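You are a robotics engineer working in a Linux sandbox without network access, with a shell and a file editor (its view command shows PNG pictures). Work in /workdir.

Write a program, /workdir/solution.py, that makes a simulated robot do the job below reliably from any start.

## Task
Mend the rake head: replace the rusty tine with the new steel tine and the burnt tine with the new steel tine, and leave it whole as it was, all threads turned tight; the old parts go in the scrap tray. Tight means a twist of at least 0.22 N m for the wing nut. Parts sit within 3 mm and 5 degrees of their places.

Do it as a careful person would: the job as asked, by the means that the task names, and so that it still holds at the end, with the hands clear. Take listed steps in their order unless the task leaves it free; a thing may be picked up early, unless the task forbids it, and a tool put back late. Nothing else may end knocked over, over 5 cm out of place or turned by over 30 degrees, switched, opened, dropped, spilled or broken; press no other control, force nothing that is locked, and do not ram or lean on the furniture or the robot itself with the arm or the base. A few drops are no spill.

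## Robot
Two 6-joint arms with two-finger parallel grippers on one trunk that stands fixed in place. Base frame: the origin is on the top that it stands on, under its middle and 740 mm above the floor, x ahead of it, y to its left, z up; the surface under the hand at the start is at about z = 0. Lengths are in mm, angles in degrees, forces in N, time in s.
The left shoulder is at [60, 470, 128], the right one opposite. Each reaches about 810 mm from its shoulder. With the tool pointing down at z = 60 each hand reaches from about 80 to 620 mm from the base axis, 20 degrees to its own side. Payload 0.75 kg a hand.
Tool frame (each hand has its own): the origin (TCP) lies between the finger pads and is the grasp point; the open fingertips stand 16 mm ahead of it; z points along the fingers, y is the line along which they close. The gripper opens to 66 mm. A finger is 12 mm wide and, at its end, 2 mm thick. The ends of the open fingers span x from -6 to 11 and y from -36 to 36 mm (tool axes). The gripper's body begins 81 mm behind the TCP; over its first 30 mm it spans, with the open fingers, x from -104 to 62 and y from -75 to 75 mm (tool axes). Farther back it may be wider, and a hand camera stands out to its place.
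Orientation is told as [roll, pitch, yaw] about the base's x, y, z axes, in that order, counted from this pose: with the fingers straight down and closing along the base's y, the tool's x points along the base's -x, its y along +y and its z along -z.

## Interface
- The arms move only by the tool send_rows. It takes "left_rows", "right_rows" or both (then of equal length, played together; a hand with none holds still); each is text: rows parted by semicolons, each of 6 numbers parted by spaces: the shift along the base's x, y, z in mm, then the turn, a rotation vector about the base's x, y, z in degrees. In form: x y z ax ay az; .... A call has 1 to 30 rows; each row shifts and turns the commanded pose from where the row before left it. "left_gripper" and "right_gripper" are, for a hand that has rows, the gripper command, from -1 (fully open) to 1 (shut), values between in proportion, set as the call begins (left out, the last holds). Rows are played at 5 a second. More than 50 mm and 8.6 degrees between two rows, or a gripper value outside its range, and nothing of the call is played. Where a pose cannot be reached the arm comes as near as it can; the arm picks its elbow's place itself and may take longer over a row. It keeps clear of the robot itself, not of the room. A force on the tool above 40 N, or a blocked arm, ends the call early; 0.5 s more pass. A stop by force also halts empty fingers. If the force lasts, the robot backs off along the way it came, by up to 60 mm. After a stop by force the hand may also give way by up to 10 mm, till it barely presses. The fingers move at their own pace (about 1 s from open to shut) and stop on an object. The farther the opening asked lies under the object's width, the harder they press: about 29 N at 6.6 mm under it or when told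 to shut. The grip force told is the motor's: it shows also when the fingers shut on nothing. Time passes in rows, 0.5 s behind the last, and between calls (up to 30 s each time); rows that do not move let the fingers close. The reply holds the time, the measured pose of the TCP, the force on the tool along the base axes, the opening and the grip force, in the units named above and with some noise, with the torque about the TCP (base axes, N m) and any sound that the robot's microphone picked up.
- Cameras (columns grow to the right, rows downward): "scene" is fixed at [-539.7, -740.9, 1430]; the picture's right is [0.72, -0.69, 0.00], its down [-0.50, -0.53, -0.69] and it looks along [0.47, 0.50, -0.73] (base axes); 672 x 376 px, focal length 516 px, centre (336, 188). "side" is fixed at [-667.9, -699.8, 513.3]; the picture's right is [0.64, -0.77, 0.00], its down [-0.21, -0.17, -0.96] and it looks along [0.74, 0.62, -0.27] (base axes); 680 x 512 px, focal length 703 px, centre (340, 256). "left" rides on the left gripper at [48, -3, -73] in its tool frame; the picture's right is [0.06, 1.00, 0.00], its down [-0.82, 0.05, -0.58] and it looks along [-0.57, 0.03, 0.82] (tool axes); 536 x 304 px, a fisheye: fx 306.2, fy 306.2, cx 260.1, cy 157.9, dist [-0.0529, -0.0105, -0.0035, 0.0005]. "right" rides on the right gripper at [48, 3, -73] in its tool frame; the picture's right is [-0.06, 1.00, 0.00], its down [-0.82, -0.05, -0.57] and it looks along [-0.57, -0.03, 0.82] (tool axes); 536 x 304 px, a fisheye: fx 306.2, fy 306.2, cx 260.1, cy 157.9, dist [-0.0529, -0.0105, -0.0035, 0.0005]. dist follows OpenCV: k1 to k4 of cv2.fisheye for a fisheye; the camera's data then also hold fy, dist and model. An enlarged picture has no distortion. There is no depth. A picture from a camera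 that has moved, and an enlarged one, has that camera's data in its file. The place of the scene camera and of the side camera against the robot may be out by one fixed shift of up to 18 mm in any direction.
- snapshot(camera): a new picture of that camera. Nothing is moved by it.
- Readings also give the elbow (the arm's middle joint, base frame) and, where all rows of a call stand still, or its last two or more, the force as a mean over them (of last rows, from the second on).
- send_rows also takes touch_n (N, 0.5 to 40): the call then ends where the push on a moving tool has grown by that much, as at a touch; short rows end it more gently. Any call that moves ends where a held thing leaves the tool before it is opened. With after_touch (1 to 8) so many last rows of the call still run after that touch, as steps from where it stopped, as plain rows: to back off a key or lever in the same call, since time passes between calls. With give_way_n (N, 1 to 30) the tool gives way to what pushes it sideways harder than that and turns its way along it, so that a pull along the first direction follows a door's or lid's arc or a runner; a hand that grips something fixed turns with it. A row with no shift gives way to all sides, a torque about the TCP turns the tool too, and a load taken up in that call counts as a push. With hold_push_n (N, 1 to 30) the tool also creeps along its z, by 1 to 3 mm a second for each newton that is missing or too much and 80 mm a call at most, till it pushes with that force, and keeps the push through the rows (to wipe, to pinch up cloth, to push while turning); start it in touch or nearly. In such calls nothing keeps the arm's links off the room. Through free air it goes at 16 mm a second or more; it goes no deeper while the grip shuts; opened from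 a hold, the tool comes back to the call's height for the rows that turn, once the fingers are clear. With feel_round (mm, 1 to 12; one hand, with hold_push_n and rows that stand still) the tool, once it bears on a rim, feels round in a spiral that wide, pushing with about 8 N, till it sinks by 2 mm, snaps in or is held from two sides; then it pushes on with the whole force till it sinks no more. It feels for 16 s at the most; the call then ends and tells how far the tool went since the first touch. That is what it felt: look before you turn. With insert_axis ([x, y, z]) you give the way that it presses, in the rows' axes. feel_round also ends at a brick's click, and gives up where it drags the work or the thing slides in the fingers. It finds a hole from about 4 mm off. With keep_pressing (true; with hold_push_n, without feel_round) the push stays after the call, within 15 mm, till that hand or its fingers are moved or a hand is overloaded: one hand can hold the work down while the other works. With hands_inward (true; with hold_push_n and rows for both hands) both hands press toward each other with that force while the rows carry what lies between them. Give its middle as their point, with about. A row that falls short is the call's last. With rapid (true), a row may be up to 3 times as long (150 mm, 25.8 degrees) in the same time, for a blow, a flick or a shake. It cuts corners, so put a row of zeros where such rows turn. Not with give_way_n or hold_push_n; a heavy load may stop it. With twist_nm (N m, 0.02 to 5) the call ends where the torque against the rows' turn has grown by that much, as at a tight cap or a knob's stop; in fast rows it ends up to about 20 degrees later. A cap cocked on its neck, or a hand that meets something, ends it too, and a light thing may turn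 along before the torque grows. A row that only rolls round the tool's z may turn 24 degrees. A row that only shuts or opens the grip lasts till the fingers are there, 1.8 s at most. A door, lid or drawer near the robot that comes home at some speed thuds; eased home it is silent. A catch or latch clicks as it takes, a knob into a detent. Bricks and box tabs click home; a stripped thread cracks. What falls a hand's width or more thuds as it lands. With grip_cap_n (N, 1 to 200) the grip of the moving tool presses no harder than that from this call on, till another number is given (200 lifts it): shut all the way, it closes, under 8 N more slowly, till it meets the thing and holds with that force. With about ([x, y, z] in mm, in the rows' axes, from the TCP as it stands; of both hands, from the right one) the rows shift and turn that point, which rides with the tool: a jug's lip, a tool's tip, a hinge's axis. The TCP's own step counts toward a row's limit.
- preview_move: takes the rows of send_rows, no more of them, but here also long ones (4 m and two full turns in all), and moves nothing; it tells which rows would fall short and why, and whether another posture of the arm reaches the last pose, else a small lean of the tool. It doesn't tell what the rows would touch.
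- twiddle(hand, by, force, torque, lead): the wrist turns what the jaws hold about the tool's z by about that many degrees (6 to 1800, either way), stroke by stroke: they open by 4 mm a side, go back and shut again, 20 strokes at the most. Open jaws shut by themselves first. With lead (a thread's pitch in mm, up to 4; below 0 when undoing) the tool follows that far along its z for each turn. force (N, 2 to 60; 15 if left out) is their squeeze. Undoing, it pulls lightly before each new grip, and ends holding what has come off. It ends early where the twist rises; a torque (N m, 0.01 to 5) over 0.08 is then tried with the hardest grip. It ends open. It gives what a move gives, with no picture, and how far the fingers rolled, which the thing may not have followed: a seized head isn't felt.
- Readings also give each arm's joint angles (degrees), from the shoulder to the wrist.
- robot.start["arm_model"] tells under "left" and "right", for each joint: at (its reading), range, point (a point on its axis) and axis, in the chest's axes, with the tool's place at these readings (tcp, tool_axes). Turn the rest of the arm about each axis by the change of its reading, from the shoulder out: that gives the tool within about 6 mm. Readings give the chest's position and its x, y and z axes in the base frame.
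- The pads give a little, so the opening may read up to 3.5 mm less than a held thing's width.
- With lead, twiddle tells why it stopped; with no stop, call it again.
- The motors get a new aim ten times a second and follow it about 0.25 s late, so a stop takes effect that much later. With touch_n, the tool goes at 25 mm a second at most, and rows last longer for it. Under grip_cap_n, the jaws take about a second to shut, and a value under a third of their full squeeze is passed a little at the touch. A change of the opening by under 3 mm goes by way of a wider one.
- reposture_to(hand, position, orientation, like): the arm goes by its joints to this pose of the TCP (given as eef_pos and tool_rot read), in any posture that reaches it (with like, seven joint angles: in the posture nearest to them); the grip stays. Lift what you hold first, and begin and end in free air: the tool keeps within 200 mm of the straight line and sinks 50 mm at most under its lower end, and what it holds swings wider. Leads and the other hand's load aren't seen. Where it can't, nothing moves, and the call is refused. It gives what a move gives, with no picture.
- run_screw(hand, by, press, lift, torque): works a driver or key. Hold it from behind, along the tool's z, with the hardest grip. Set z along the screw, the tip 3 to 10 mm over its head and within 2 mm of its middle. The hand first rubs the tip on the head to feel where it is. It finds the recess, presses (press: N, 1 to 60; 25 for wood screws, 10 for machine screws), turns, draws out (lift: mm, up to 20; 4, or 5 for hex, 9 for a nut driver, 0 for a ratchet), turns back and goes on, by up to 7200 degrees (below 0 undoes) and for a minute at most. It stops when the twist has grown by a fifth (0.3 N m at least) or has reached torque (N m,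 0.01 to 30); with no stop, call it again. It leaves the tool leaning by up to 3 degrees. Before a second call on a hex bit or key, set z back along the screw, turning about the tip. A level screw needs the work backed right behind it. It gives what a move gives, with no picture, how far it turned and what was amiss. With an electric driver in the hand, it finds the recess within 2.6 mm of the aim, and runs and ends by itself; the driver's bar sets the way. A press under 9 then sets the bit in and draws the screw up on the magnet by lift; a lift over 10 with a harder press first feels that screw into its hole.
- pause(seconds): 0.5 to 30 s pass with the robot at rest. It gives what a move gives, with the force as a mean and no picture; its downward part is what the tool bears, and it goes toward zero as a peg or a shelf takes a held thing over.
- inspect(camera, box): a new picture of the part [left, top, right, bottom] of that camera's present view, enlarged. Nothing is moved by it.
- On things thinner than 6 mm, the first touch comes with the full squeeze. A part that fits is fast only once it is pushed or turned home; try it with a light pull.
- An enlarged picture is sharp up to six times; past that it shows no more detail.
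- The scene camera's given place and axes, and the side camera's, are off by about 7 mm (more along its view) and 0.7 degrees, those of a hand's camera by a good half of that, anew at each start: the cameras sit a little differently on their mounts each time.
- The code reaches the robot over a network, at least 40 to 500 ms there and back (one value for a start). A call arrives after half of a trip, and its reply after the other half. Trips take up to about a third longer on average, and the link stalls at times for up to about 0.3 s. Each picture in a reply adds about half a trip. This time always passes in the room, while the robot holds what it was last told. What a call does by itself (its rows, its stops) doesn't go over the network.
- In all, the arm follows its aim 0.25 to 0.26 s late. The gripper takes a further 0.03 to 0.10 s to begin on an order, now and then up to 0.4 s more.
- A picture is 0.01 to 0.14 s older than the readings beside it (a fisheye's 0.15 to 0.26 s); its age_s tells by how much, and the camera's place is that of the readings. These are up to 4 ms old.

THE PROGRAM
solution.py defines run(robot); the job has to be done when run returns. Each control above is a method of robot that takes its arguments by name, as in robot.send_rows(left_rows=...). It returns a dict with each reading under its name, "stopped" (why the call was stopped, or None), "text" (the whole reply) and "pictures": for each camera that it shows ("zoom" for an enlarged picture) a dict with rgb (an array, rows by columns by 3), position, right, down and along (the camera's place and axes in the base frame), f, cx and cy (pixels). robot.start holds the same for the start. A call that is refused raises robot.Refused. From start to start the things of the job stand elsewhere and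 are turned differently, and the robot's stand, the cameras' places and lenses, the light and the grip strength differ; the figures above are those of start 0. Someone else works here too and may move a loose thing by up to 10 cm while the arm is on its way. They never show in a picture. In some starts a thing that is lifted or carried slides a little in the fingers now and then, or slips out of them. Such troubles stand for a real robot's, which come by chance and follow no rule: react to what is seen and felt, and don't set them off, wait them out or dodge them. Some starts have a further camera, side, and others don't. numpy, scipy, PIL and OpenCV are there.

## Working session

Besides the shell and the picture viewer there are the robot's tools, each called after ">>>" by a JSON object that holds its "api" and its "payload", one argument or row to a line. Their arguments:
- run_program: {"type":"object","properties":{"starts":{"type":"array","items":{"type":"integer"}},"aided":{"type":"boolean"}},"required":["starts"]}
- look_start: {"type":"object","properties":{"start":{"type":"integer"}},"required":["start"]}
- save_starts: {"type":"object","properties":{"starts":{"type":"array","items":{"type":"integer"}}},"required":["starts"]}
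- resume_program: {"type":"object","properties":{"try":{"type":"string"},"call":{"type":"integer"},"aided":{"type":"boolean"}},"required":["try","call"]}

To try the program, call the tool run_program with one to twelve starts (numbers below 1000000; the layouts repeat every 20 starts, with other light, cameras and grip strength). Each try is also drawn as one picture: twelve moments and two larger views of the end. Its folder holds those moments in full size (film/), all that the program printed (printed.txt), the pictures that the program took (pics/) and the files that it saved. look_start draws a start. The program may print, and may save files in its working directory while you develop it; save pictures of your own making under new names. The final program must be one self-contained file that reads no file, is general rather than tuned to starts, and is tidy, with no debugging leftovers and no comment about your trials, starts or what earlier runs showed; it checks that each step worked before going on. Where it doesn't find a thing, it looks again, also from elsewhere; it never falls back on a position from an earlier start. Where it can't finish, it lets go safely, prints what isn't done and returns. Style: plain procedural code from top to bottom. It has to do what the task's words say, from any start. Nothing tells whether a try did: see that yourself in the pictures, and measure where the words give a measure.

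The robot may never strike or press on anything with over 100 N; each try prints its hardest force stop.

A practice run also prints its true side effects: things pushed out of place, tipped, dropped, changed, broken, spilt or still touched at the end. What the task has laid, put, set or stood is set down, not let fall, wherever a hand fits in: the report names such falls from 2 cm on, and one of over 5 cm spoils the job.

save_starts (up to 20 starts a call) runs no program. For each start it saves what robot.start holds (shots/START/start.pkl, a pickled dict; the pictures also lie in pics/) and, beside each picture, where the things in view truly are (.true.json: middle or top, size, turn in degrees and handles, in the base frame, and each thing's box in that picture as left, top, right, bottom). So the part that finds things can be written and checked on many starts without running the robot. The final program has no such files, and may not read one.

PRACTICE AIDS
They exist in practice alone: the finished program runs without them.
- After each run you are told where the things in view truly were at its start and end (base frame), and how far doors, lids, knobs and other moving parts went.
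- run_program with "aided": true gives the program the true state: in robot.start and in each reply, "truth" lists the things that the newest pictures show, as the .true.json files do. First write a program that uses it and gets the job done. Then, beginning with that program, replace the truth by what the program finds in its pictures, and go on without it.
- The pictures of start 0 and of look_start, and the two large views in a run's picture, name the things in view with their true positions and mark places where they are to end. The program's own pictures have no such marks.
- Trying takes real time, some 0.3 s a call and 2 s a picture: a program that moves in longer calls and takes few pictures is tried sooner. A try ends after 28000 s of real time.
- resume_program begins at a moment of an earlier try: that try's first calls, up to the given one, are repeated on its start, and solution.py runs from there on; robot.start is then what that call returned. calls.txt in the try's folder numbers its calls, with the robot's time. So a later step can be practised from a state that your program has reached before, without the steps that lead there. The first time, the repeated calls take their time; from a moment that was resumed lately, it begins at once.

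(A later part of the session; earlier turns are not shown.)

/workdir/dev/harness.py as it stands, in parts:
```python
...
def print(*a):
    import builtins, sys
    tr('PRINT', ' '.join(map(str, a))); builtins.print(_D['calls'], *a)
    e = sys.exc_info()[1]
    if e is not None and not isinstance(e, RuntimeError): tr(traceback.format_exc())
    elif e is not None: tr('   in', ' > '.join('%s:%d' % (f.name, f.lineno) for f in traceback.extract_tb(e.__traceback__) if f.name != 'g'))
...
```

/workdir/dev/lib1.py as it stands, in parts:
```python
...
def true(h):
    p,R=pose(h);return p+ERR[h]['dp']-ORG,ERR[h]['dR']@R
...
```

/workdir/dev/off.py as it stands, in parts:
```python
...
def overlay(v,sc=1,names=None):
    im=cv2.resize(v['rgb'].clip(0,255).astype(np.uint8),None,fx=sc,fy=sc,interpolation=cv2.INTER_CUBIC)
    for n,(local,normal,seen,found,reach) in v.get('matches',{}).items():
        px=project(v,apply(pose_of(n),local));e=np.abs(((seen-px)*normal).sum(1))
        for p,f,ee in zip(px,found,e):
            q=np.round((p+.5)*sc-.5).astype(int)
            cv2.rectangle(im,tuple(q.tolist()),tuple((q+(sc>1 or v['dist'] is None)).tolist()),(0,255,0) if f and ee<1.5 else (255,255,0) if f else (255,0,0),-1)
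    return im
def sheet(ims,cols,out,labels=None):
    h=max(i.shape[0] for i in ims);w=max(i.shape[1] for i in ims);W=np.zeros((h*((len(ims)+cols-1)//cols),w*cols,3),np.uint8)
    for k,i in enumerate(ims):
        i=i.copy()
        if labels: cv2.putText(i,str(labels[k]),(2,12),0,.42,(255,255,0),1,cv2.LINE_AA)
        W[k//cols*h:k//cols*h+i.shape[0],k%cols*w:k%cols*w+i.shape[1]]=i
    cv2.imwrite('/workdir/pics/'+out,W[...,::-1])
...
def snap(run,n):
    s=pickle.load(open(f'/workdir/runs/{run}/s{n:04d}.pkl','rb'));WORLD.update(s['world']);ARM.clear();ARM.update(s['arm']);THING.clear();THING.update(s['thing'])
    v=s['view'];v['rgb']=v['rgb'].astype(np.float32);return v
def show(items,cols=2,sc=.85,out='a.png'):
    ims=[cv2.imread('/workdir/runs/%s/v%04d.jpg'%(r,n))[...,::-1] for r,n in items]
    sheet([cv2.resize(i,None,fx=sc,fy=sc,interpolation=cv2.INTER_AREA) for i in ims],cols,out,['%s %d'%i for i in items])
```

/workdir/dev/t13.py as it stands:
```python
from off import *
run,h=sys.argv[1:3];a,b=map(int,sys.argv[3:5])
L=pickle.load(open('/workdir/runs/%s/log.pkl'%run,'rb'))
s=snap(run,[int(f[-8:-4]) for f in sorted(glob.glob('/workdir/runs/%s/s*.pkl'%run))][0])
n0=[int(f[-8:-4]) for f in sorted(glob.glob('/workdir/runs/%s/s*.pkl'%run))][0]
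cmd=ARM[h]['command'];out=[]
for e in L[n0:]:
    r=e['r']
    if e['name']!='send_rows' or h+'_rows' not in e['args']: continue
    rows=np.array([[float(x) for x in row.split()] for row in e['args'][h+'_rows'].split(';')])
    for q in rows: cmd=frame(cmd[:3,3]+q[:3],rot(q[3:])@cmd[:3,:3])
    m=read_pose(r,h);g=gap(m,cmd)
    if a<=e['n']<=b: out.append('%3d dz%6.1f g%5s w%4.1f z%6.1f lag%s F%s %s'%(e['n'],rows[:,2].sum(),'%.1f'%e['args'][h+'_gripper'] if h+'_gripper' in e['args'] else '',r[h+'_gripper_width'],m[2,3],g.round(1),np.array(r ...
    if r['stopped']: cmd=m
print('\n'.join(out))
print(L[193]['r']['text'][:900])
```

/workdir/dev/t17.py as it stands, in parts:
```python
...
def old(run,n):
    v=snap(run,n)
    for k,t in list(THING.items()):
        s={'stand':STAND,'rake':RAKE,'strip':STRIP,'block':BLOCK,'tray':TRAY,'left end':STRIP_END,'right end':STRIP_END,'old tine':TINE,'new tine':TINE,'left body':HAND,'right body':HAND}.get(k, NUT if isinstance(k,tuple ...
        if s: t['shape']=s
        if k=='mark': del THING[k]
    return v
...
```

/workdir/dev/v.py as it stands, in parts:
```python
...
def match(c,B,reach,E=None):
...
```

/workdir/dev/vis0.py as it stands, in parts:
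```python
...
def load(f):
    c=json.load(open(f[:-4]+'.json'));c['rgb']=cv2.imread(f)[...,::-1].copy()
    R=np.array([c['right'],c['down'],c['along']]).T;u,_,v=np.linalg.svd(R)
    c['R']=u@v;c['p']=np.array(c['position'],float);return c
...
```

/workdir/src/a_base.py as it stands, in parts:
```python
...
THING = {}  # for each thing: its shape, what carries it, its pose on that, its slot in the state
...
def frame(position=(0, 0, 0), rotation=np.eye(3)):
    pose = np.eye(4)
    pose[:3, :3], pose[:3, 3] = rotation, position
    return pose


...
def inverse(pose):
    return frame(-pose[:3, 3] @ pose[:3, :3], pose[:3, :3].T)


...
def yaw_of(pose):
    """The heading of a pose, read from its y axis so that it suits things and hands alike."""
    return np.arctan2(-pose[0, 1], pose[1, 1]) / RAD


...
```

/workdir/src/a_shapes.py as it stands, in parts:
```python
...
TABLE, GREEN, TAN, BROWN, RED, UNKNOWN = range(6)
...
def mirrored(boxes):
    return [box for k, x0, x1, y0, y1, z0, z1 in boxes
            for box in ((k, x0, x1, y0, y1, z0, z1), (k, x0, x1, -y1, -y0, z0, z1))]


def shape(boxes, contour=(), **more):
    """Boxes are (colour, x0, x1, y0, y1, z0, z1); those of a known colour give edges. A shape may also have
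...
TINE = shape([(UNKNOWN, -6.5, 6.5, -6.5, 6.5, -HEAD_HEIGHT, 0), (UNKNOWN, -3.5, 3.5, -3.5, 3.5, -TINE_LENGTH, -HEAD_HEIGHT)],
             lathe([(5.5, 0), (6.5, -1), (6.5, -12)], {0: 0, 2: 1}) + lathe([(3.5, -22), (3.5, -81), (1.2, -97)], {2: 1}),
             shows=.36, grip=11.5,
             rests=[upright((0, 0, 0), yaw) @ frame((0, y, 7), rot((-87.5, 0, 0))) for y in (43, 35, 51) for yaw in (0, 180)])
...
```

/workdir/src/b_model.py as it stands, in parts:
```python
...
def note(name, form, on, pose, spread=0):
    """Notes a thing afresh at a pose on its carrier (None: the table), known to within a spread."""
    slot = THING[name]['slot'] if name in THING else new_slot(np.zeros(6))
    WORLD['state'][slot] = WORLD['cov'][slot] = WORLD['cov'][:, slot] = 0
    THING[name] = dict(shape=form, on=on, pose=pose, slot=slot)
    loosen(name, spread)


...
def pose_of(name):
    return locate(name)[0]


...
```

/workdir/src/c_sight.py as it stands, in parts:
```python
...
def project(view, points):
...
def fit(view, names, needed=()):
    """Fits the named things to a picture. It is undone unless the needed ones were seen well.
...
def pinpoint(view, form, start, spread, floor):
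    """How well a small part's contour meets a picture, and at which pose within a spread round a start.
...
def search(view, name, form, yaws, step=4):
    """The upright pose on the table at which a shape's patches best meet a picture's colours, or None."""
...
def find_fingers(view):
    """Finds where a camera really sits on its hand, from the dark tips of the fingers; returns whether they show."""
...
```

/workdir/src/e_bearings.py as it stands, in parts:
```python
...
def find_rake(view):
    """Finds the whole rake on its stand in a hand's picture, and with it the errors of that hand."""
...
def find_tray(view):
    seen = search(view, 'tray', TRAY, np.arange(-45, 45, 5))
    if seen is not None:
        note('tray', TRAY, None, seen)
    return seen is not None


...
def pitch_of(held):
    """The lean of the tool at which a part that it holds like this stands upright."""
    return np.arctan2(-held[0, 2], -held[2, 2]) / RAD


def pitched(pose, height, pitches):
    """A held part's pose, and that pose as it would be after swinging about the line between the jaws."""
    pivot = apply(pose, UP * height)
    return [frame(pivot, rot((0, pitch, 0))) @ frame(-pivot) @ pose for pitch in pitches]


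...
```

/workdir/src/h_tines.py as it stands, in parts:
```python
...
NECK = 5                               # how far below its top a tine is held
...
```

View /workdir/pics/a.png

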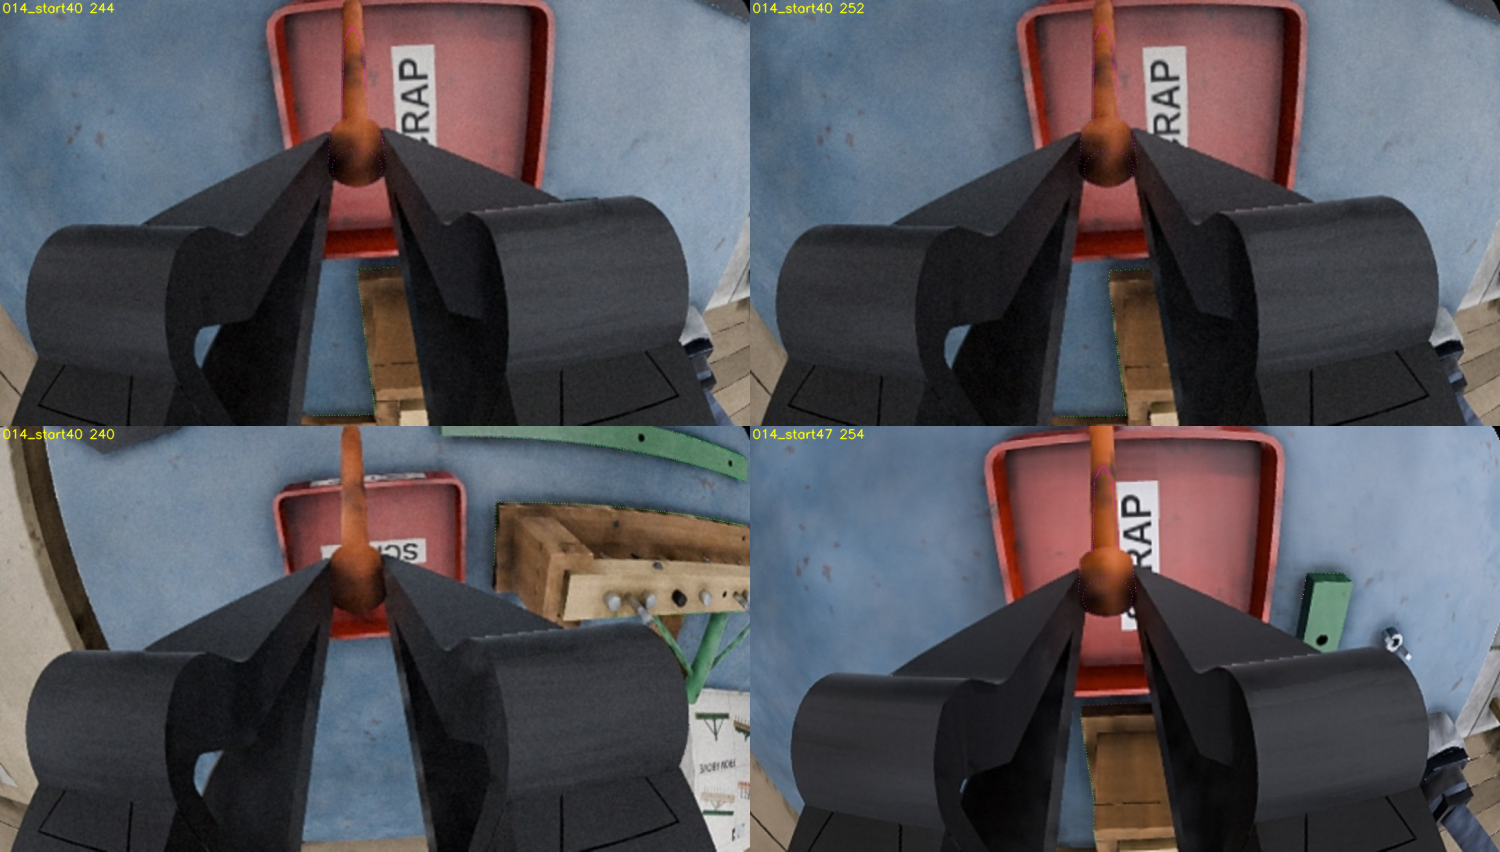

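```bash
cd /workdir/dev; python3 - <<'EOF'
import pickle,numpy as np,re,glob
L=pickle.load(open('../runs/014_start44/log.pkl','rb'))
for e in L:
    if e['n'] in (91,93,182):
        print(e['n'],e['args'],e['r']['text'],list(e['r']))
# any unusual lines in texts
import collections
c=collections.Counter()
for f in glob.glob('../runs/01[234]*/log.pkl'):
    for e in pickle.load(open(f,'rb')):
        for l in e['r'].get('text','').split('\n'):
            c[re.sub(r'-?\d+\.?\d*','#',l)[:170]]+=1
for l,n in c.most_common():
    if not re.match(r'(left|right)_',l): print(n,l)
EOF
```

```text
91 {'left_rows': '0.000 0.000 0.000 0.000 0.000 0.000; 0.000 0.000 0.000 0.575 1.849 -22.417; 0.000 0.000 0.000 0.575 1.849 -22.417; 0.000 0.000 0.000 0.575 1.849 -22.417; 0.000 0.000 0.000 0.575 1.849 -22.417; 0.000 0.000 0.000 0.575 1.849 -22.417; 0.000 0.000 0.000 0.575 1.849 -22.417; 0.000 0.000 0.000 0.575 1.849 -22.417; 0.000 0.000 0.000 0.575 1.849 -22.417', 'left_gripper': -0.6363636363636365} clock: 216.8
left_eef_pos: [342.9, 24.8, 154.7]
left_tool_rot: [-3.5, -3.2, 127.8]
left_force: [2.8, -0.1, -2.4]
left_wrist_torque: [-0.16, -0.05, 0.62]
left_gripper_width: 54.2
left_grasp_force: 0.0
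left_joint angles: [58.7, 41.1, 0.0, 41.5, -3.2, 100.9, -174.1]
left_elbow: [185.8, 262.9, 315.0]
left hand out of reach, approached as far as the arm can: row 8 (row 8: joint 6 at its end (1 is at the shoulder); short by 1.0 mm and 22.0 degrees)
right_eef_pos: [262.8, -345.3, 286.9]
right_tool_rot: [-0.8, -0.2, 0.8]
right_force: [-0.2, -0.5, 0.2]
right_wrist_torque: [0.0, -0.03, 0.04]
right_gripper_width: 54.2
right_grasp_force: 0.1
right_joint angles: [32.2, -21.7, 0.0, 100.6, -0.8, 101.4, 31.3]
right_elbow: [12.9, -500.2, 429.0]
left joints allow a turn about the tool's z of: [0.0, -350.0]
chest position: [-0.2, 0.1, 128.0]
chest axes: [[1.0, 0.0, 0.0], [0.0, 1.0, 0.0], [0.0, 0.0, 1.0]] ['stopped', 'text', 'clock', 'left_eef_pos', 'left_tool_rot', 'left_force', 'left_wrist_torque', 'left_gripper_width', 'left_grasp_force', 'left_joint angles', 'left_elbow', 'left hand out of reach, approached as far as the arm can', 'right_eef_pos', 'right_tool_rot', 'right_force', 'right_wrist_torque', 'right_gripper_width', 'right_grasp_force', 'right_joint angles', 'right_elbow', "left joints allow a turn about the tool's z of", 'chest position', 'chest axes', 'truth']
93 {'left_rows': '18.205 -2.530 15.350 -2.956 -1.739 1.562'} clock: 223.7
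left_eef_pos: [343.8, 19.8, 169.3]
left_tool_rot: [-2.8, -2.1, 126.9]
left_force: [-9.3, 13.7, -4.7]
left_wrist_torque: [-0.05, -0.06, 0.02]
left_gripper_width: 54.2
left_grasp_force: 0.0
left_joint angles: [58.8, 42.3, 0.0, 36.4, -2.7, 103.5, -175.0]
left_elbow: [187.0, 260.0, 310.1]
right_eef_pos: [262.9, -345.3, 286.9]
right_tool_rot: [-0.8, -0.2, 0.8]
right_force: [-0.4, 0.3, -0.5]
right_wrist_torque: [-0.01, -0.03, 0.0]
right_gripper_width: 54.2
right_grasp_force: 0.0
right_joint angles: [32.2, -21.7, 0.0, 100.6, -0.8, 101.4, 31.3]
right_elbow: [12.9, -500.2, 429.0]
left joints allow a turn about the tool's z of: [0.0, -350.0]
chest position: [-0.2, 0.1, 128.0]
chest axes: [[1.0, 0.0, 0.0], [0.0, 1.0, 0.0], [0.0, 0.0, 1.0]] ['stopped', 'text', 'clock', 'left_eef_pos', 'left_tool_rot', 'left_force', 'left_wrist_torque', 'left_gripper_width', 'left_grasp_force', 'left_joint angles', 'left_elbow', 'right_eef_pos', 'right_tool_rot', 'right_force', 'right_wrist_torque', 'right_gripper_width', 'right_grasp_force', 'right_joint angles', 'right_elbow', "left joints allow a turn about the tool's z of", 'chest position', 'chest axes', 'truth']
182 {'left_rows': '0.180 -0.005 2.320 -0.458 -0.548 6.953; 0.180 -0.005 2.320 -0.458 -0.548 6.953; 0.180 -0.005 2.320 -0.458 -0.548 6.953; 0.180 -0.005 2.320 -0.458 -0.548 6.953; 0.917 -0.269 0.746 0.355 0.071 -14.004; 0.920 -0.266 0.754 0.437 0.028 -14.002; 0.000 0.000 0.000 0.000 0.000 0.000'} clock: 439.2
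left_eef_pos: [311.1, 160.7, 148.1]
left_tool_rot: [-1.5, 2.2, -130.8]
left_force: [-0.4, -0.4, 0.6]
left_wrist_torque: [0.1, -0.05, 0.05]
left_gripper_width: 56.9
left_grasp_force: 0.4
left_joint angles: [51.9, 10.3, 0.0, 92.2, -1.9, 79.4, -78.5]
left_elbow: [128.9, 382.0, 413.2]
right_eef_pos: [259.4, -340.6, 290.1]
right_tool_rot: [-0.7, 0.3, 1.8]
right_force: [-2.0, -0.4, -1.1]
right_wrist_torque: [-0.02, -0.02, -0.07]
right_gripper_width: 54.2
right_grasp_force: 0.0
right_joint angles: [33.3, -21.4, 0.0, 99.7, -0.5, 102.3, 31.4]
right_elbow: [14.8, -500.0, 429.0]
left joints allow a turn about the tool's z of: [90.0, -250.0]
chest position: [-0.2, 0.1, 128.0]
chest axes: [[1.0, 0.0, 0.0], [0.0, 1.0, 0.0], [0.0, 0.0, 1.0]]
stopped in row 4 (left hand): the held thing left the tool; the commanded pose is now the measured one ['stopped', 'text', 'clock', 'left_eef_pos', 'left_tool_rot', 'left_force', 'left_wrist_torque', 'left_gripper_width', 'left_grasp_force', 'left_joint angles', 'left_elbow', 'right_eef_pos', 'right_tool_rot', 'right_force', 'right_wrist_torque', 'right_gripper_width', 'right_grasp_force', 'right_joint angles', 'right_elbow', "left joints allow a turn about the tool's z of", 'chest position', 'chest axes', 'stopped in row 4 (left hand)', 'truth']
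1808 clock: #
1808 chest position: [#, #, #]
1808 chest axes: [[#, #, #], [#, #, #], [#, #, #]]
1088 left joints allow a turn about the tool's z of: [#, #]
777 right joints allow a turn about the tool's z of: [#, #]
500 taken
446 head pan, tilt: [#, #]
133 stops so far: #, the hardest at # N
48 stops so far: #
25 # times; it has an f, cx and cy of its own
7 stopped in row # (left hand): the held thing left the tool; the commanded pose is now the measured one
3 stopped in row # (left hand): the arm was blocked; the commanded pose is now the measured one
2 stopped in row # (left hand): the force on the tool passed its limit at # N (the readings are from after the stop); the commanded pose is now the measured one
1 heard: thud
1 left hand out of reach, approached as far as the arm can: row # (row #: joint # at its end (# is at the shoulder); short by # mm and # degrees)
```

```bash
cd /workdir/dev; cat > st.py <<'EOF'
import sys,re,glob,numpy as np,collections
runs=sorted(glob.glob('../runs/%s*'%sys.argv[1]))
for r in runs:
    L=open(r+'/trace.txt').read().split('\n');n=[];bad=[]
    for i,l in enumerate(L):
        if re.match(r'\s*\d+\s+settle',l):
            j=next(k for k in range(i+1,len(L)) if '= off' in L[k] or 'PRINT' in L[k]);c=int(L[j].split()[0])-int(l.split()[0]);n.append(c)
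            if c>=5: bad.append(l.split()[0]+l.split()[2][0])
    print(r[8:],'settles',sorted(collections.Counter(n).items()),bad)
    sc=collections.defaultdict(list)
    for l in L:
        m=re.search(r'spot view(\d+) (\w+) (\w+) (\S+)',l)
        if m: sc[m[2]].append((float(m[4]),m[1]))
    print('   ',' | '.join('%s %s'%(k,' '.join('%.2f@%s'%x for x in sorted(v)[:4])) for k,v in sc.items()))
EOF
python3 st.py 014; python3 t13.py 014_start44 left 66 90; grep -h "roll" ../runs/014_*/trace.txt | grep -v "roll -180" | awk '{print $NF}' | sort | uniq -c | tr '\n' ' '
```

```text
014_start40 settles [(1, 10), (2, 8), (3, 2), (4, 3), (6, 2)] ['91l', '144l']
    NUT 0.54@63 0.55@127 0.55@186 0.57@16 | STUD 0.55@203 0.59@198 0.66@196 0.73@202 | STRIP_HOLE 0.71@211 0.71@212 0.78@215 0.81@214 | TINE 0.52@252 0.52@278 0.53@244 0.53@270
014_start44 settles [(1, 10), (2, 14), (3, 5), (4, 1), (5, 3), (6, 4)] ['24r', '79l', '116r', '172l', '188l', '196l', '224l']
    NUT 0.13@92 0.51@162 0.54@128 0.55@58
014_start47 settles [(1, 8), (2, 6), (3, 4), (4, 3), (5, 2), (6, 3)] ['11r', '42r', '106l', '178l', '212l']
    NUT 0.51@130 0.52@194 0.55@67 0.56@140 | STUD 0.53@206 0.64@212 0.70@204 0.72@211 | STRIP_HOLE 0.75@223 0.83@222 0.83@226 0.85@231 | TINE 0.48@240 0.53@258 0.53@262 0.53@278
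014_start51 settles [(0, 1), (1, 12), (2, 6), (3, 1), (4, 4), (6, 1)] ['75l']
    NUT 0.53@117 0.55@177 0.59@127 0.59@57 | STUD 0.65@189 0.69@193 0.75@187 0.78@192 | STRIP_HOLE 0.74@202 0.78@205 0.79@201 0.85@204 | TINE 0.54@219 0.56@221 0.59@247 0.59@263
 67 dz -98.0 g -0.6 w53.8 z 187.1 lag[-2.  -2.1  7.  -1.3 -0.6 -0.6] F[-7. 14. -6.] 
 69 dz  -5.7 g      w53.8 z 180.5 lag[ 2.2  2.4  7.9 -1.7 -0.4  0. ] F[ 5. -8.  3.] 
 70 dz -13.4 g      w53.8 z 171.8 lag[ 3.2  1.2  3.2 -0.8 -0.4  0.3] F[-3.  5. -1.] 
 71 dz  15.9 g      w53.8 z 173.2 lag[ 2.5  2.5 17.7 -2.2 -1.1 -0.2] F[  9. -16.   4.] 
 72 dz   4.2 g      w53.8 z 178.1 lag[ 2.1  3.2 17.  -2.1 -1.1  0.2] F[  9. -17.   5.] 
 73 dz -30.1 g      w53.8 z 150.3 lag[ 1.7  3.  14.7 -2.3 -0.8  0.4] F[  7. -13.   3.] 
 75 dz   0.3 g      w53.8 z 148.7 lag[ 1.8  2.9 16.6 -1.8 -1.   0.4] F[  7. -15.   4.] 
 76 dz   1.8 g      w53.8 z 148.8 lag[ 3.   0.7 18.4 -2.5 -1.5  0. ] F[ 2. -4. -2.] 
 77 dz  -6.5 g  1.0 w36.3 z 148.7 lag[ 5.   0.7 11.9 -1.7 -1.1  1.3] F[  4. -10.   5.] 
 78 dz  -0.1 g -0.6 w54.2 z 148.6 lag[ 3.1 -0.3 11.9 -1.9 -1.1 -0.4] F[-4.  7. -3.] 
 80 dz  -0.6 g      w54.2 z 153.1 lag[ 3.8  0.1  6.8 -1.5 -0.5  0.2] F[-4.  7. -3.] 
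 81 dz  -2.0 g      w54.2 z 152.1 lag[ 4.1 -0.1  5.8 -1.3 -0.8  0.6] F[-6. 12. -3.] 
 82 dz  -0.1 g      w54.2 z 151.1 lag[ 1.6 -0.1  6.8 -1.5 -0.2  0.4] F[-1.  4. -0.] 
 83 dz  -0.1 g      w54.2 z 150.9 lag[ 2.4  0.8  6.8 -1.2 -0.5 -0.1] F[-1.  2.  0.] 
 84 dz   0.1 g      w54.2 z 150.9 lag[ 3.6  0.7  6.9 -1.2 -0.9 -0.2] F[-4.  5. -2.] 
 85 dz   0.0 g      w54.2 z 150.8 lag[ 3.8 -0.4  7.  -1.6 -1.   0.1] F[-7. 11. -2.] 
 86 dz   2.1 g  1.0 w37.8 z 151.6 lag[ 5.1  0.7  8.3 -1.5 -1.   0.8] F[-3.  5. -0.] 
 87 dz   0.8 g -0.6 w53.8 z 149.0 lag[-0.2 -1.9 11.7 -1.8 -0.9 -0.6] F[ 1.  2. -1.] 
 88 dz  -2.7 g  1.0 w36.3 z 149.4 lag[ 0.6  1.6  8.6 -0.8 -0.5  0.7] F[ 5. -8.  4.] 
 89 dz   0.4 g -0.6 w54.2 z 148.6 lag[-4.4 -3.5  9.8 -1.6 -0.3 -1.3] F[-2. 10. -3.] 
 90 dz  -1.1 g  1.0 w 0.0 z 148.1 lag[-14.6 -14.    9.3  -5.5  -7.9 127.5] F[ 3. -6.  2.] STOP
clock: 460.7
left_eef_pos: [313.3, 160.1, 178.5]
left_tool_rot: [-2.3, 2.6, 178.8]
left_force: [3.8, -3.7, 0.5]
left_wrist_torque: [-0.06, -0.03, -0.14]
left_gripper_width: 53.8
left_grasp_force: 0.1
left_joint angles: [52.5, 8.5, 0.0, 88.8, -3.5, 82.9, -128.3]
left_elbow: [123.1, 388.0, 416.1]
right_eef_pos: [259.4, -341.1, 291.4]
right_tool_rot: [-0.5, 0.0, 1.8]
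right_force: [-0.4, -0.3, -0.8]
right_wrist_torque: [0.02, -0.09, -0.04]
right_gripper_width: 65.9
right_grasp_force: 0.1
right_joint angles: [33.3, -21.6, 0.0, 99.6, -0.4, 102.3, 31.3]
right_elbow: [14.0, -500.1, 428.9]
left joints allow a turn about the tool's z of: [40.0, -300.0]
chest position: [-0.2, 0.1, 128.0]
chest axes: [[1.0, 0.0, 0.0], [0.0, 1.0, 0.0], [0.0, 0.0, 1.0]]
      1 w0.0       1 w3.1       1 w34.3       2 w35.0       2 w35.4       1 w35.5       1 w35.6       1 w35.7       1 w35.8      10 w35.9       1 w36.0      14 w36.1       2 w36.2      28 w36.3       6 w36.5       1 w36.6       1 w36.7       2 w36.8       1 w37.0       1 w37.1       1 w37.2       2 w37.4       2 w37.6      22 w37.8      14 w37.9      22 w38.0       9 w38.1       5 w38.2       5 w38.3       2 w38.4 
```

```bash
cd /workdir/dev; cat > t19.py <<'EOF'
from t17 import *
T2=shape([(RED,-75,75,-80,80,0,30)],patches=[(RED,-78,78,-78,78,16)])
ims=[]
for run,n,tru in [('014_start40',4,(310,-265)),('014_start40',240,(310,-265)),('014_start40',244,(310,-265)),('014_start47',254,(310,-215)),('014_start51',231,(260,-365)),('013_start31',253,(260,-365))]:
    v=old(run,n) if '013' in run else snap(run,n)
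    if n==4:
        find_fingers(v);find_rake(v);find_tray(v)
    note('tray',T2,None,pose_of('tray'),[8,8,0,0,0,4]);a=pose_of('tray')
    g=fit(v,['stand','rake','tray'],['tray']);print(run,n,g,v['share'],a[:2,3],pose_of('tray')[:2,3],round(yaw_of(pose_of('tray')),1),(inverse(pose_of('stand'))@pose_of('tray'))[:2,3],len(v['matches']['tray'][0]))
    im=overlay(v,3);c=(project(v,pose_of('tray')[:3,3])*3).astype(int);x0=int(np.clip(c[0]-330,0,im.shape[1]-660));ims.append(cv2.resize(im[:660,x0:x0+660],(500,500),interpolation=cv2.INTER_AREA))
sheet(ims,3,'a.png')
EOF
python3 t19.py
```

```text
Traceback (most recent call last):
  File "/workdir/dev/t19.py", line 5, in <module>
    v=old(run,n) if '013' in run else snap(run,n)
                                      ~~~~^^^^^^^
  File "/workdir/dev/off.py", line 43, in snap
    s=pickle.load(open(f'/workdir/runs/{run}/s{n:04d}.pkl','rb'));WORLD.update(s['world']);ARM.clear();ARM.update(s['arm']);THING.clear();THING.update(s['thing'])
                  ~~~~^^^^^^^^^^^^^^^^^^^^^^^^^^^^^^^^^^^^^^^^^^
FileNotFoundError: [Errno 2] No such file or directory: '/workdir/runs/014_start40/s0004.pkl'
```

View /workdir/pics/a.png

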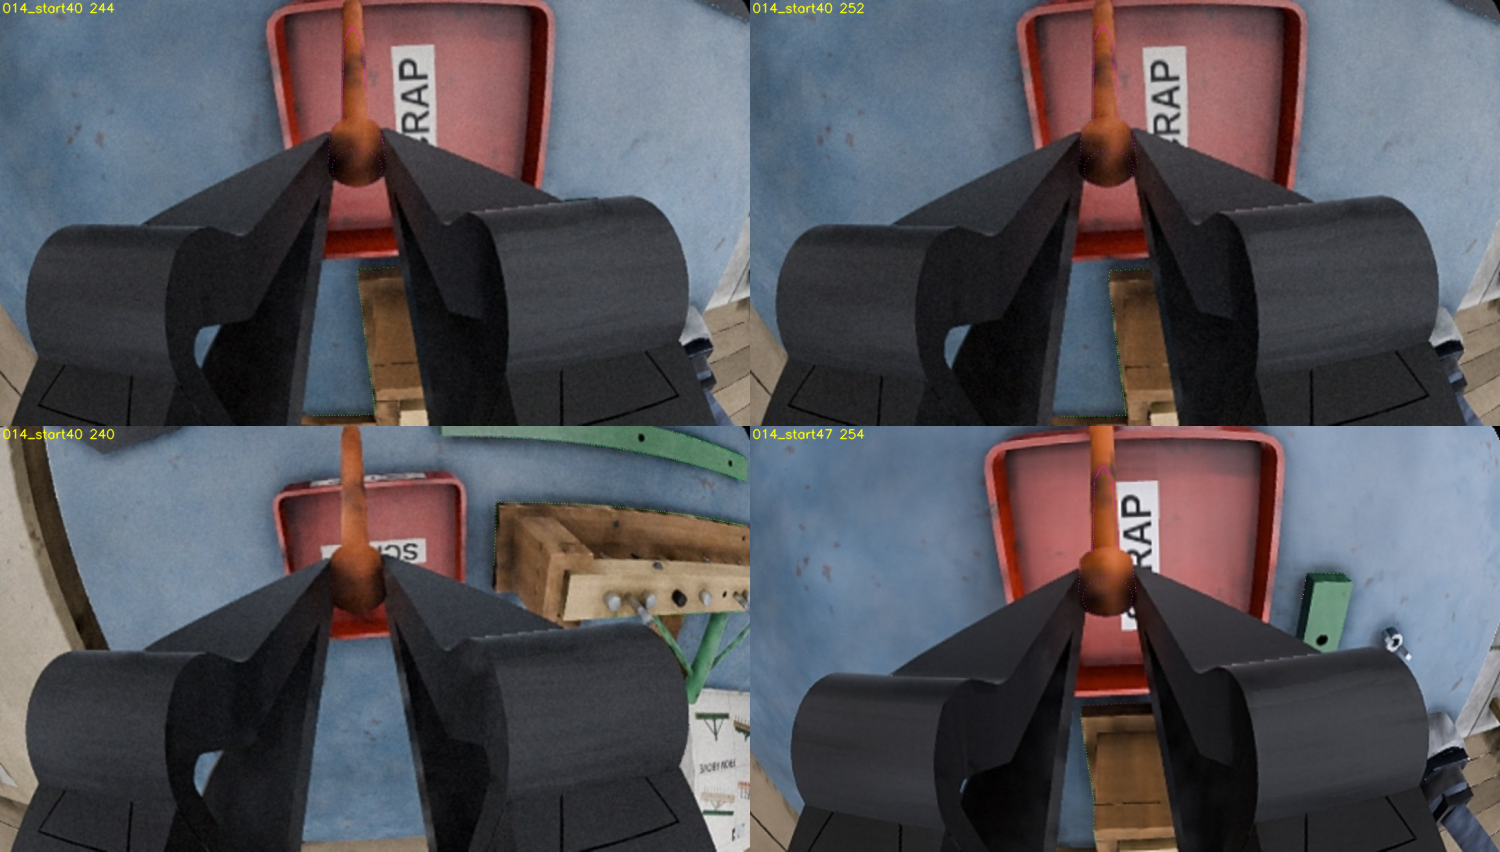

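```bash
cd /workdir/dev; head -22 ../runs/014_start40/trace.txt | cut -c1-160; sed -i "s/('014_start40',4,/('014_start40',5,/; s/if n==4:/if n==5:/" t19.py; python3 t19.py
```

```text
   0 ==== step 1 survey clock 0 real 0
   0  travel left <235.0 230.0 315.0 y-0.0 t0.0>
   1   = off [ 2.2 -2.1 -3.3 -0.2 -0.4 -0. ] F[ 4.5 -5.5  4.9] Tz-0.10 w66.0
   2  fit view2 True [0. 0. 0. 0. 0. 0.] left fingers 0.75
   2  travel right <260.0 -340.0 290.0 y-0.0 t0.0>
   3   = off [ 0.3 -0.5  0.6  0.5 -0.5 -0.1] F[3.7 3.9 4.4] Tz-0.09 w66.0
   3  travel left <235.0 120.0 315.0 y-0.0 t0.0>
   4   = off [-0.9 -1.7 -4.6  0.5  0.4  0.1] F[-3.8  9.2 -6.1] Tz-0.04 w66.0
   5  fit view5 True [0. 0. 0. 0. 0. 0.] left fingers 0.81
   5  search stand <312.0 80.0 0.0 y-3.0 t0.0>
   5  fit view5 True [-9.02  5.59  0.02  1.3   3.   -0.54] stand 0.89 strip 0.85
   5  search tray <272.0 -264.0 0.0 y-5.0 t0.0>
   5  search block None
   5  travel right <235.0 -230.0 315.0 y-0.0 t0.0>
   6   = off [ 0.2  3.4 -3.1 -0.4  0.6  0. ] F[-3.1 -6.1 -5.8] Tz0.06 w66.0
   7  fit view7 True [0. 0. 0. 0. 0. 0.] right fingers 0.99
   7  search stand <296.0 60.0 0.0 y-0.0 t0.0>
   7  fit view7 True [ 1.85 -4.33 -1.98 -1.03 -1.16  1.17] stand 1.00 strip 0.92
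   7  search block None
   7  travel left <235.0 230.0 315.0 y-0.0 t0.0>
   8   = off [-3.45  0.37  1.09 -0.15 -0.03 -0.11] F[ 3.3 -6.4  5.1] Tz0.04 w66.0
   9  fit view9 True [-2.3  -0.64 -0.75  0.06  0.21  0.52] stand 0.98 rake 1.00 strip 0.87
014_start40 5 True {'stand': np.float64(0.9512195121951219), 'tray': np.float64(0.9347826086956522)} [ 272. -264.] [ 272.11 -267.84] -4.4 [   0.96 -366.45] 46
014_start40 240 False {'stand': np.float64(0.9696969696969697), 'rake': np.float64(0.9117647058823529), 'tray': np.float64(0.3181818181818182)} [ 272. -264.] [ 272. -264.] -5.0 [ -44.91 -369.41] 66
014_start40 244 True {'stand': np.float64(0.978021978021978), 'tray': np.float64(0.7386363636363636), 'rake': np.float64(0.7272727272727273)} [ 320. -260.] [ 319.67 -256.38] 1.4 [  -2.63 -365.28] 88
014_start47 254 True {'stand': np.float64(0.6376811594202898), 'tray': np.float64(0.7586206896551724)} [ 300. -216.] [ 309.77 -211.57] -0.4 [   1.41 -362.05] 87
014_start51 231 False {'stand': np.float64(0.953125), 'tray': np.float64(0.38333333333333336)} [ 260. -364.] [ 260. -364.] -0.0 [   1.06 -366.65] 120
013_start31 253 True {'stand': np.float64(0.6341463414634146), 'tray': np.float64(0.9807692307692307)} [ 256. -364.] [ 263.66 -361.92] 0.1 [   3.07 -365.6 ] 52
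```

View /workdir/pics/a.png

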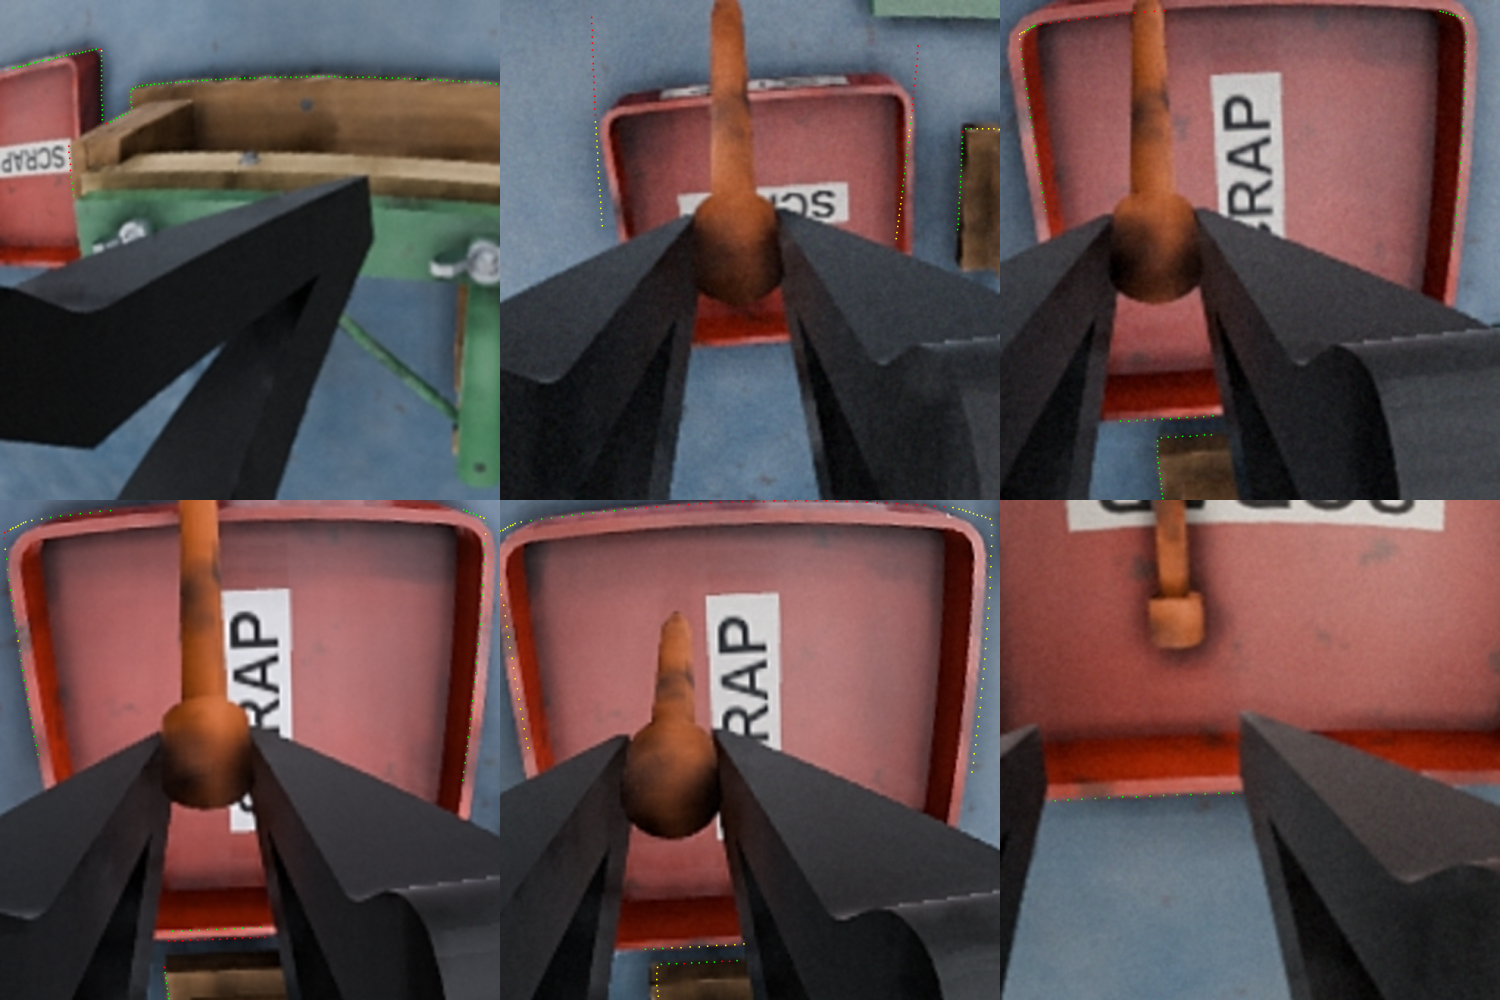

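```bash
cd /workdir/dev; grep -h -i -A12 "tray" ../shots/7/pics/000_scene.true.json | tr -d '\n ' | cut -c1-700; echo; cat > t20.py <<'EOF'
from t17 import *
V=[('014_start40',244),('014_start40',252),('014_start47',254),('014_start47',250),('014_start51',231),('014_start51',229),('013_start31',243),('013_start31',245),('013_start31',305),('013_start31',307)]
for hx,hy,hz in [(75,80,30),(73,78,30),(72,77,30),(71,76,30),(73,78,28),(72,78,30),(73,77,30)]:
    T2=shape([(RED,-hx,hx,-hy,hy,0,hz)]);o=[]
    for run,n in V:
        try: v=old(run,n) if '013' in run else snap(run,n)
        except FileNotFoundError: continue
        note('tray',T2,None,pose_of('stand')@frame((0,-365,0)),[8,8,0,0,0,4])
        g=fit(v,['stand','rake','tray'],['tray']);o.append(v['share']['tray'])
    print(hx,hy,hz,np.array(o),np.mean(o).round(2))
EOF
python3 t20.py; python3 -c "
from off import *
show([('014_start40',2),('014_start40',5)],2,.7)"
```

```text
{"time_s":0.0,"things":[{"name":"steeltine","centre":[310.0,330.0,72.0],"size":[13.0,13.0,97.0],"yaw":-90.0,"tilt":0,"foot_top_z":[23.0,120.0]},{"name":"steeltine","centre":[310.0,290.0,72.0],"size":[13.0,13.0,97.0],"yaw":-90.0,"tilt":0,"foot_top_z":[23.0,120.0]},{"name":"steeltine","centre":[310.0,250.0,72.0],"size":[13.0,13.0,97.0],"yaw":-90.0,"tilt":0,"foot_top_z":[23.0,120.0]},{"name":"steeltine","centre":[310.0,210.0,72.0],"size":[13.0,13.0,97.0],"yaw":-90.0,"tilt":0,"foot_top_z":[23.0,120.0]},{"name":"steeltine","centre":[310.0,170.0,72.0],"size":[13.0,13.0,97.0],"yaw":-90.0,"tilt":0,"foot_top_z":[23.0,120.0]},{"name":"steeltine","centre":[286.0,524.0,79.0],"size":[13.0,13.0,97.0],"yaw
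Traceback (most recent call last):
  File "/workdir/dev/t20.py", line 9, in <module>
    g=fit(v,['stand','rake','tray'],['tray']);o.append(v['share']['tray'])
                                                       ~~~~~~~~~~^^^^^^^^
KeyError: 'tray'
```

View /workdir/pics/a.png

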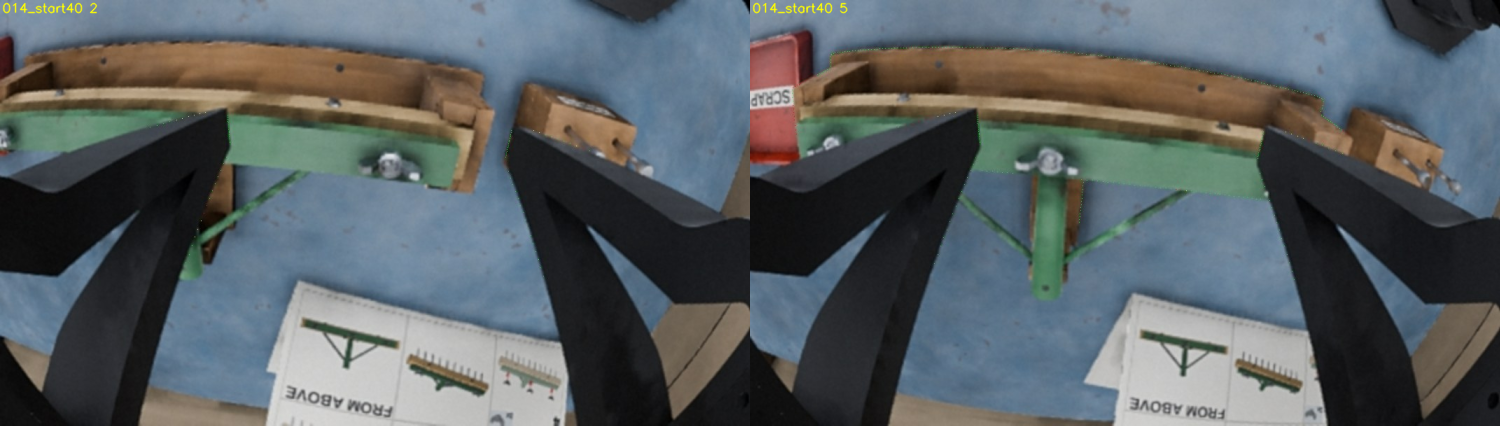

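```bash
cd /workdir/dev; python3 -c "
import json
for t in json.load(open('../shots/7/pics/000_scene.true.json'))['things']:
    if 'tray' in t['name'] or 'leaf' in t['name']: print(t)"; sed -i "s/v\['share'\]\['tray'\]/v['share'].get('tray',0)/" t20.py; python3 t20.py
```

```text
{'name': 'scrap tray', 'top': [310.0, -215.0, 4.0], 'size': [148.0, 138.0], 'yaw': -90.0}
75 80 30 [0.74 0.67 0.76 0.   0.38 0.72 0.44 0.44 0.32 0.68] 0.51
73 78 30 [0.71 0.66 0.79 0.   0.44 0.87 0.2  0.62 0.38 0.76] 0.54
72 77 30 [0.69 0.72 0.63 0.   0.45 0.87 0.71 0.74 0.97 0.76] 0.65
71 76 30 [0.71 0.71 0.78 0.   0.46 0.86 1.   0.72 0.97 0.77] 0.7
73 78 28 [0.68 0.68 0.8  0.   0.45 0.86 0.52 0.77 0.87 0.75] 0.64
72 78 30 [0.76 0.71 0.83 0.   0.38 0.87 0.2  0.43 0.37 0.75] 0.53
73 77 30 [0.62 0.56 0.74 0.   0.38 0.86 0.5  0.85 0.97 0.77] 0.62
```

```bash
cd /workdir/dev; cat > t20.py <<'EOF'
from t17 import *
V=[('014_start40',244),('014_start40',252),('014_start47',254),('014_start51',231),('014_start51',229),('013_start31',243),('013_start31',245),('013_start31',305),('013_start31',307)]
ims=[]
for hx,hy,hz in [(71,76,30),(70,75,30),(69,74,30),(70,76,30),(71,75,30)]:
    T2=shape(mirrored([(RED,-hx,hx,hy-4,hy,0,hz)])+[(RED,x,x+4,-hy,hy,0,hz) for x in (-hx,hx-4)]+[(RED,-hx+1,hx-1,-hy+1,hy-1,0,4)]);o=[]
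    for run,n in V:
        v=old(run,n) if '013' in run else snap(run,n)
        note('tray',T2,None,pose_of('stand')@frame((0,-365,0)),[8,8,0,0,0,4])
        g=fit(v,['stand','rake','tray'],['tray']);o.append(v['share'].get('tray',0))
        if hx==70 and hy==75 and n in (244,231,245):
            im=overlay(v,3);c=(project(v,pose_of('tray')[:3,3])*3).astype(int);x0=int(np.clip(c[0]-330,0,im.shape[1]-660));ims.append(im[:600,x0+60:x0+660])
    print(hx,hy,hz,np.array(o),np.mean(o).round(2))
sheet(ims,3,'a.png')
EOF
python3 t20.py
```

```text
71 76 30 [0.72 0.66 0.75 0.46 0.85 1.   0.52 0.94 0.77] 0.74
70 75 30 [0.7  0.64 0.75 0.45 0.83 0.19 0.5  0.94 0.77] 0.64
69 74 30 [0.67 0.66 0.76 0.48 0.73 0.25 0.51 0.42 0.77] 0.58
70 76 30 [0.74 0.69 0.86 0.48 0.86 1.   0.44 0.94 0.77] 0.75
71 75 30 [0.66 0.64 0.73 0.42 0.84 0.21 0.5  0.94 0.79] 0.64
```

View /workdir/pics/a.png

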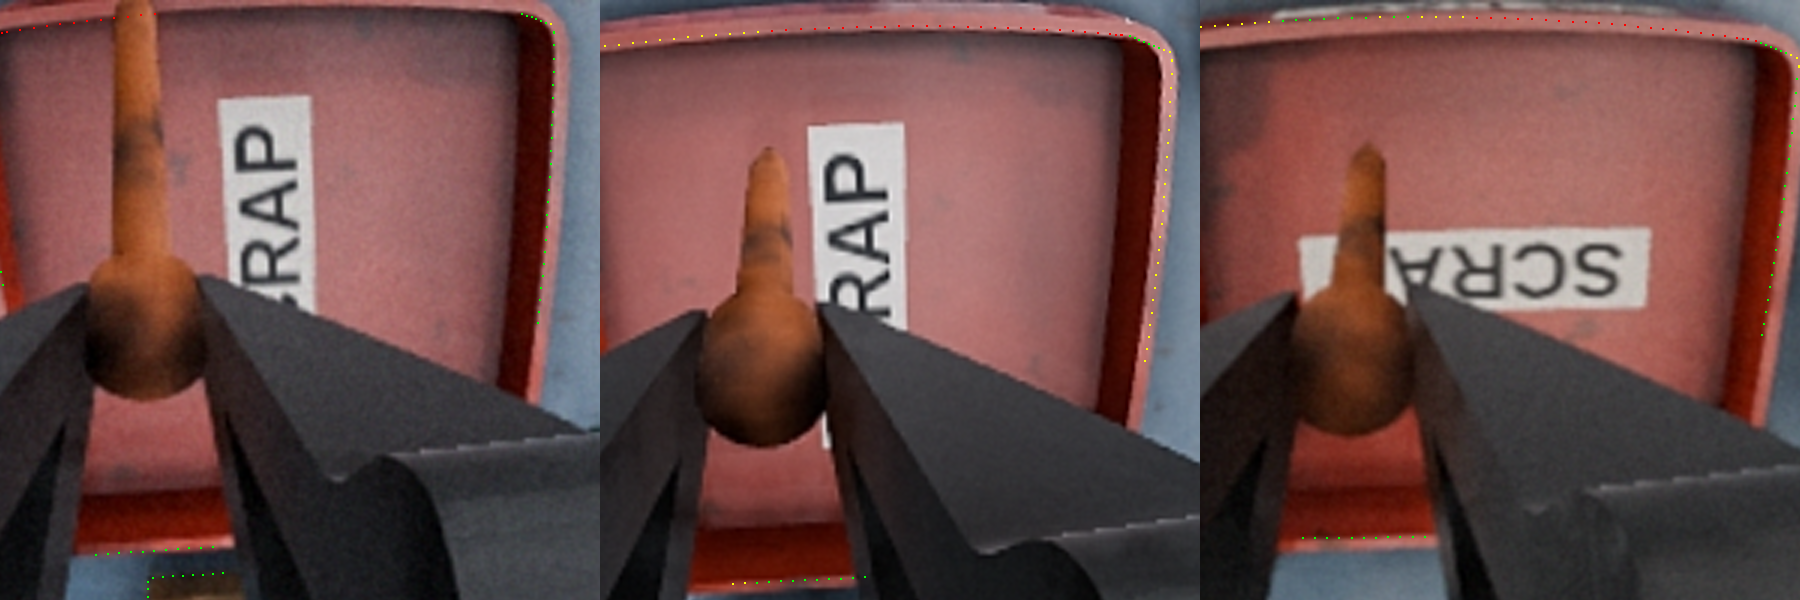

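```bash
cd /workdir/dev; cat > t21.py <<'EOF'
from t17 import *
V=[('014_start40',238),('014_start40',244),('014_start47',254),('014_start51',231),('013_start31',269),('013_start31',275),('013_start31',334),('013_start31',307)]
for run,n in V[int(sys.argv[1])::2]:
    v=old(run,n) if '013' in run else snap(run,n);h=v['hand']
    name=[k for k in THING if 'tine' in str(k) and THING[k]['on']==h][0];held=THING[name]['pose'];held=pitched(held,-NECK,[-pitch_of(held)])[0]
    o=[]
    for p in pitched(held,-NECK,range(-24,97,8)):
        s,T=pinpoint(v,TINE,pose_of(h)@p,[1.2,.4,1.8,.8,2.5,0],-1);o.append('%.0f:%.2f'%(pitch_of(inverse(pose_of(h))@T),s))
    print(run,n,' '.join(o))
EOF
python3 t21.py 0 & python3 t21.py 1; wait
```

```text
014_start40 244 -25:0.28 -11:0.43 -3:0.46 6:0.50 10:0.53 16:0.55 22:0.60 26:0.60 33:0.56 39:0.50 60:0.51 68:0.57 73:0.57 80:0.59 87:0.58 92:0.58
014_start51 231 -26:0.44 -5:0.50 -0:0.60 0:0.60 0:0.60 1:0.58 13:0.38 27:0.32 38:0.28 48:0.35 60:0.37 67:0.40 75:0.40 83:0.44 93:0.44 101:0.40
013_start31 275 -28:0.40 -18:0.40 2:0.51 5:0.53 5:0.52 5:0.52 12:0.47 31:0.37 37:0.36 43:0.33 60:0.44 69:0.46 81:0.51 86:0.56 89:0.56 92:0.56
013_start31 307 -23:0.47 -8:0.56 -6:0.57 -1:0.58 1:0.62 1:0.62 15:0.39 26:0.38 40:0.39 44:0.38 55:0.39 60:0.39 73:0.41 76:0.40 85:0.37 93:0.33
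014_start40 238 -21:0.35 -5:0.52 1:0.53 1:0.54 12:0.61 17:0.60 20:0.63 31:0.60 38:0.58 48:0.54 52:0.57 67:0.60 70:0.61 77:0.59 86:0.59 92:0.55
014_start47 254 -25:0.38 -3:0.50 -0:0.52 6:0.54 12:0.55 17:0.57 28:0.64 31:0.63 36:0.61 48:0.57 51:0.58 67:0.69 70:0.68 86:0.67 89:0.68 98:0.59
013_start31 269 -26:0.37 -16:0.38 2:0.51 3:0.54 3:0.54 3:0.54 23:0.29 29:0.28 42:0.31 48:0.30 57:0.29 64:0.30 69:0.31 83:0.29 96:0.43 101:0.45
013_start31 334 -28:0.36 -11:0.40 -1:0.45 -0:0.53 0:0.53 3:0.44 24:0.22 29:0.27 37:0.23 45:0.23 56:0.23 63:0.24 73:0.24 82:0.27 86:0.26 96:0.30
```

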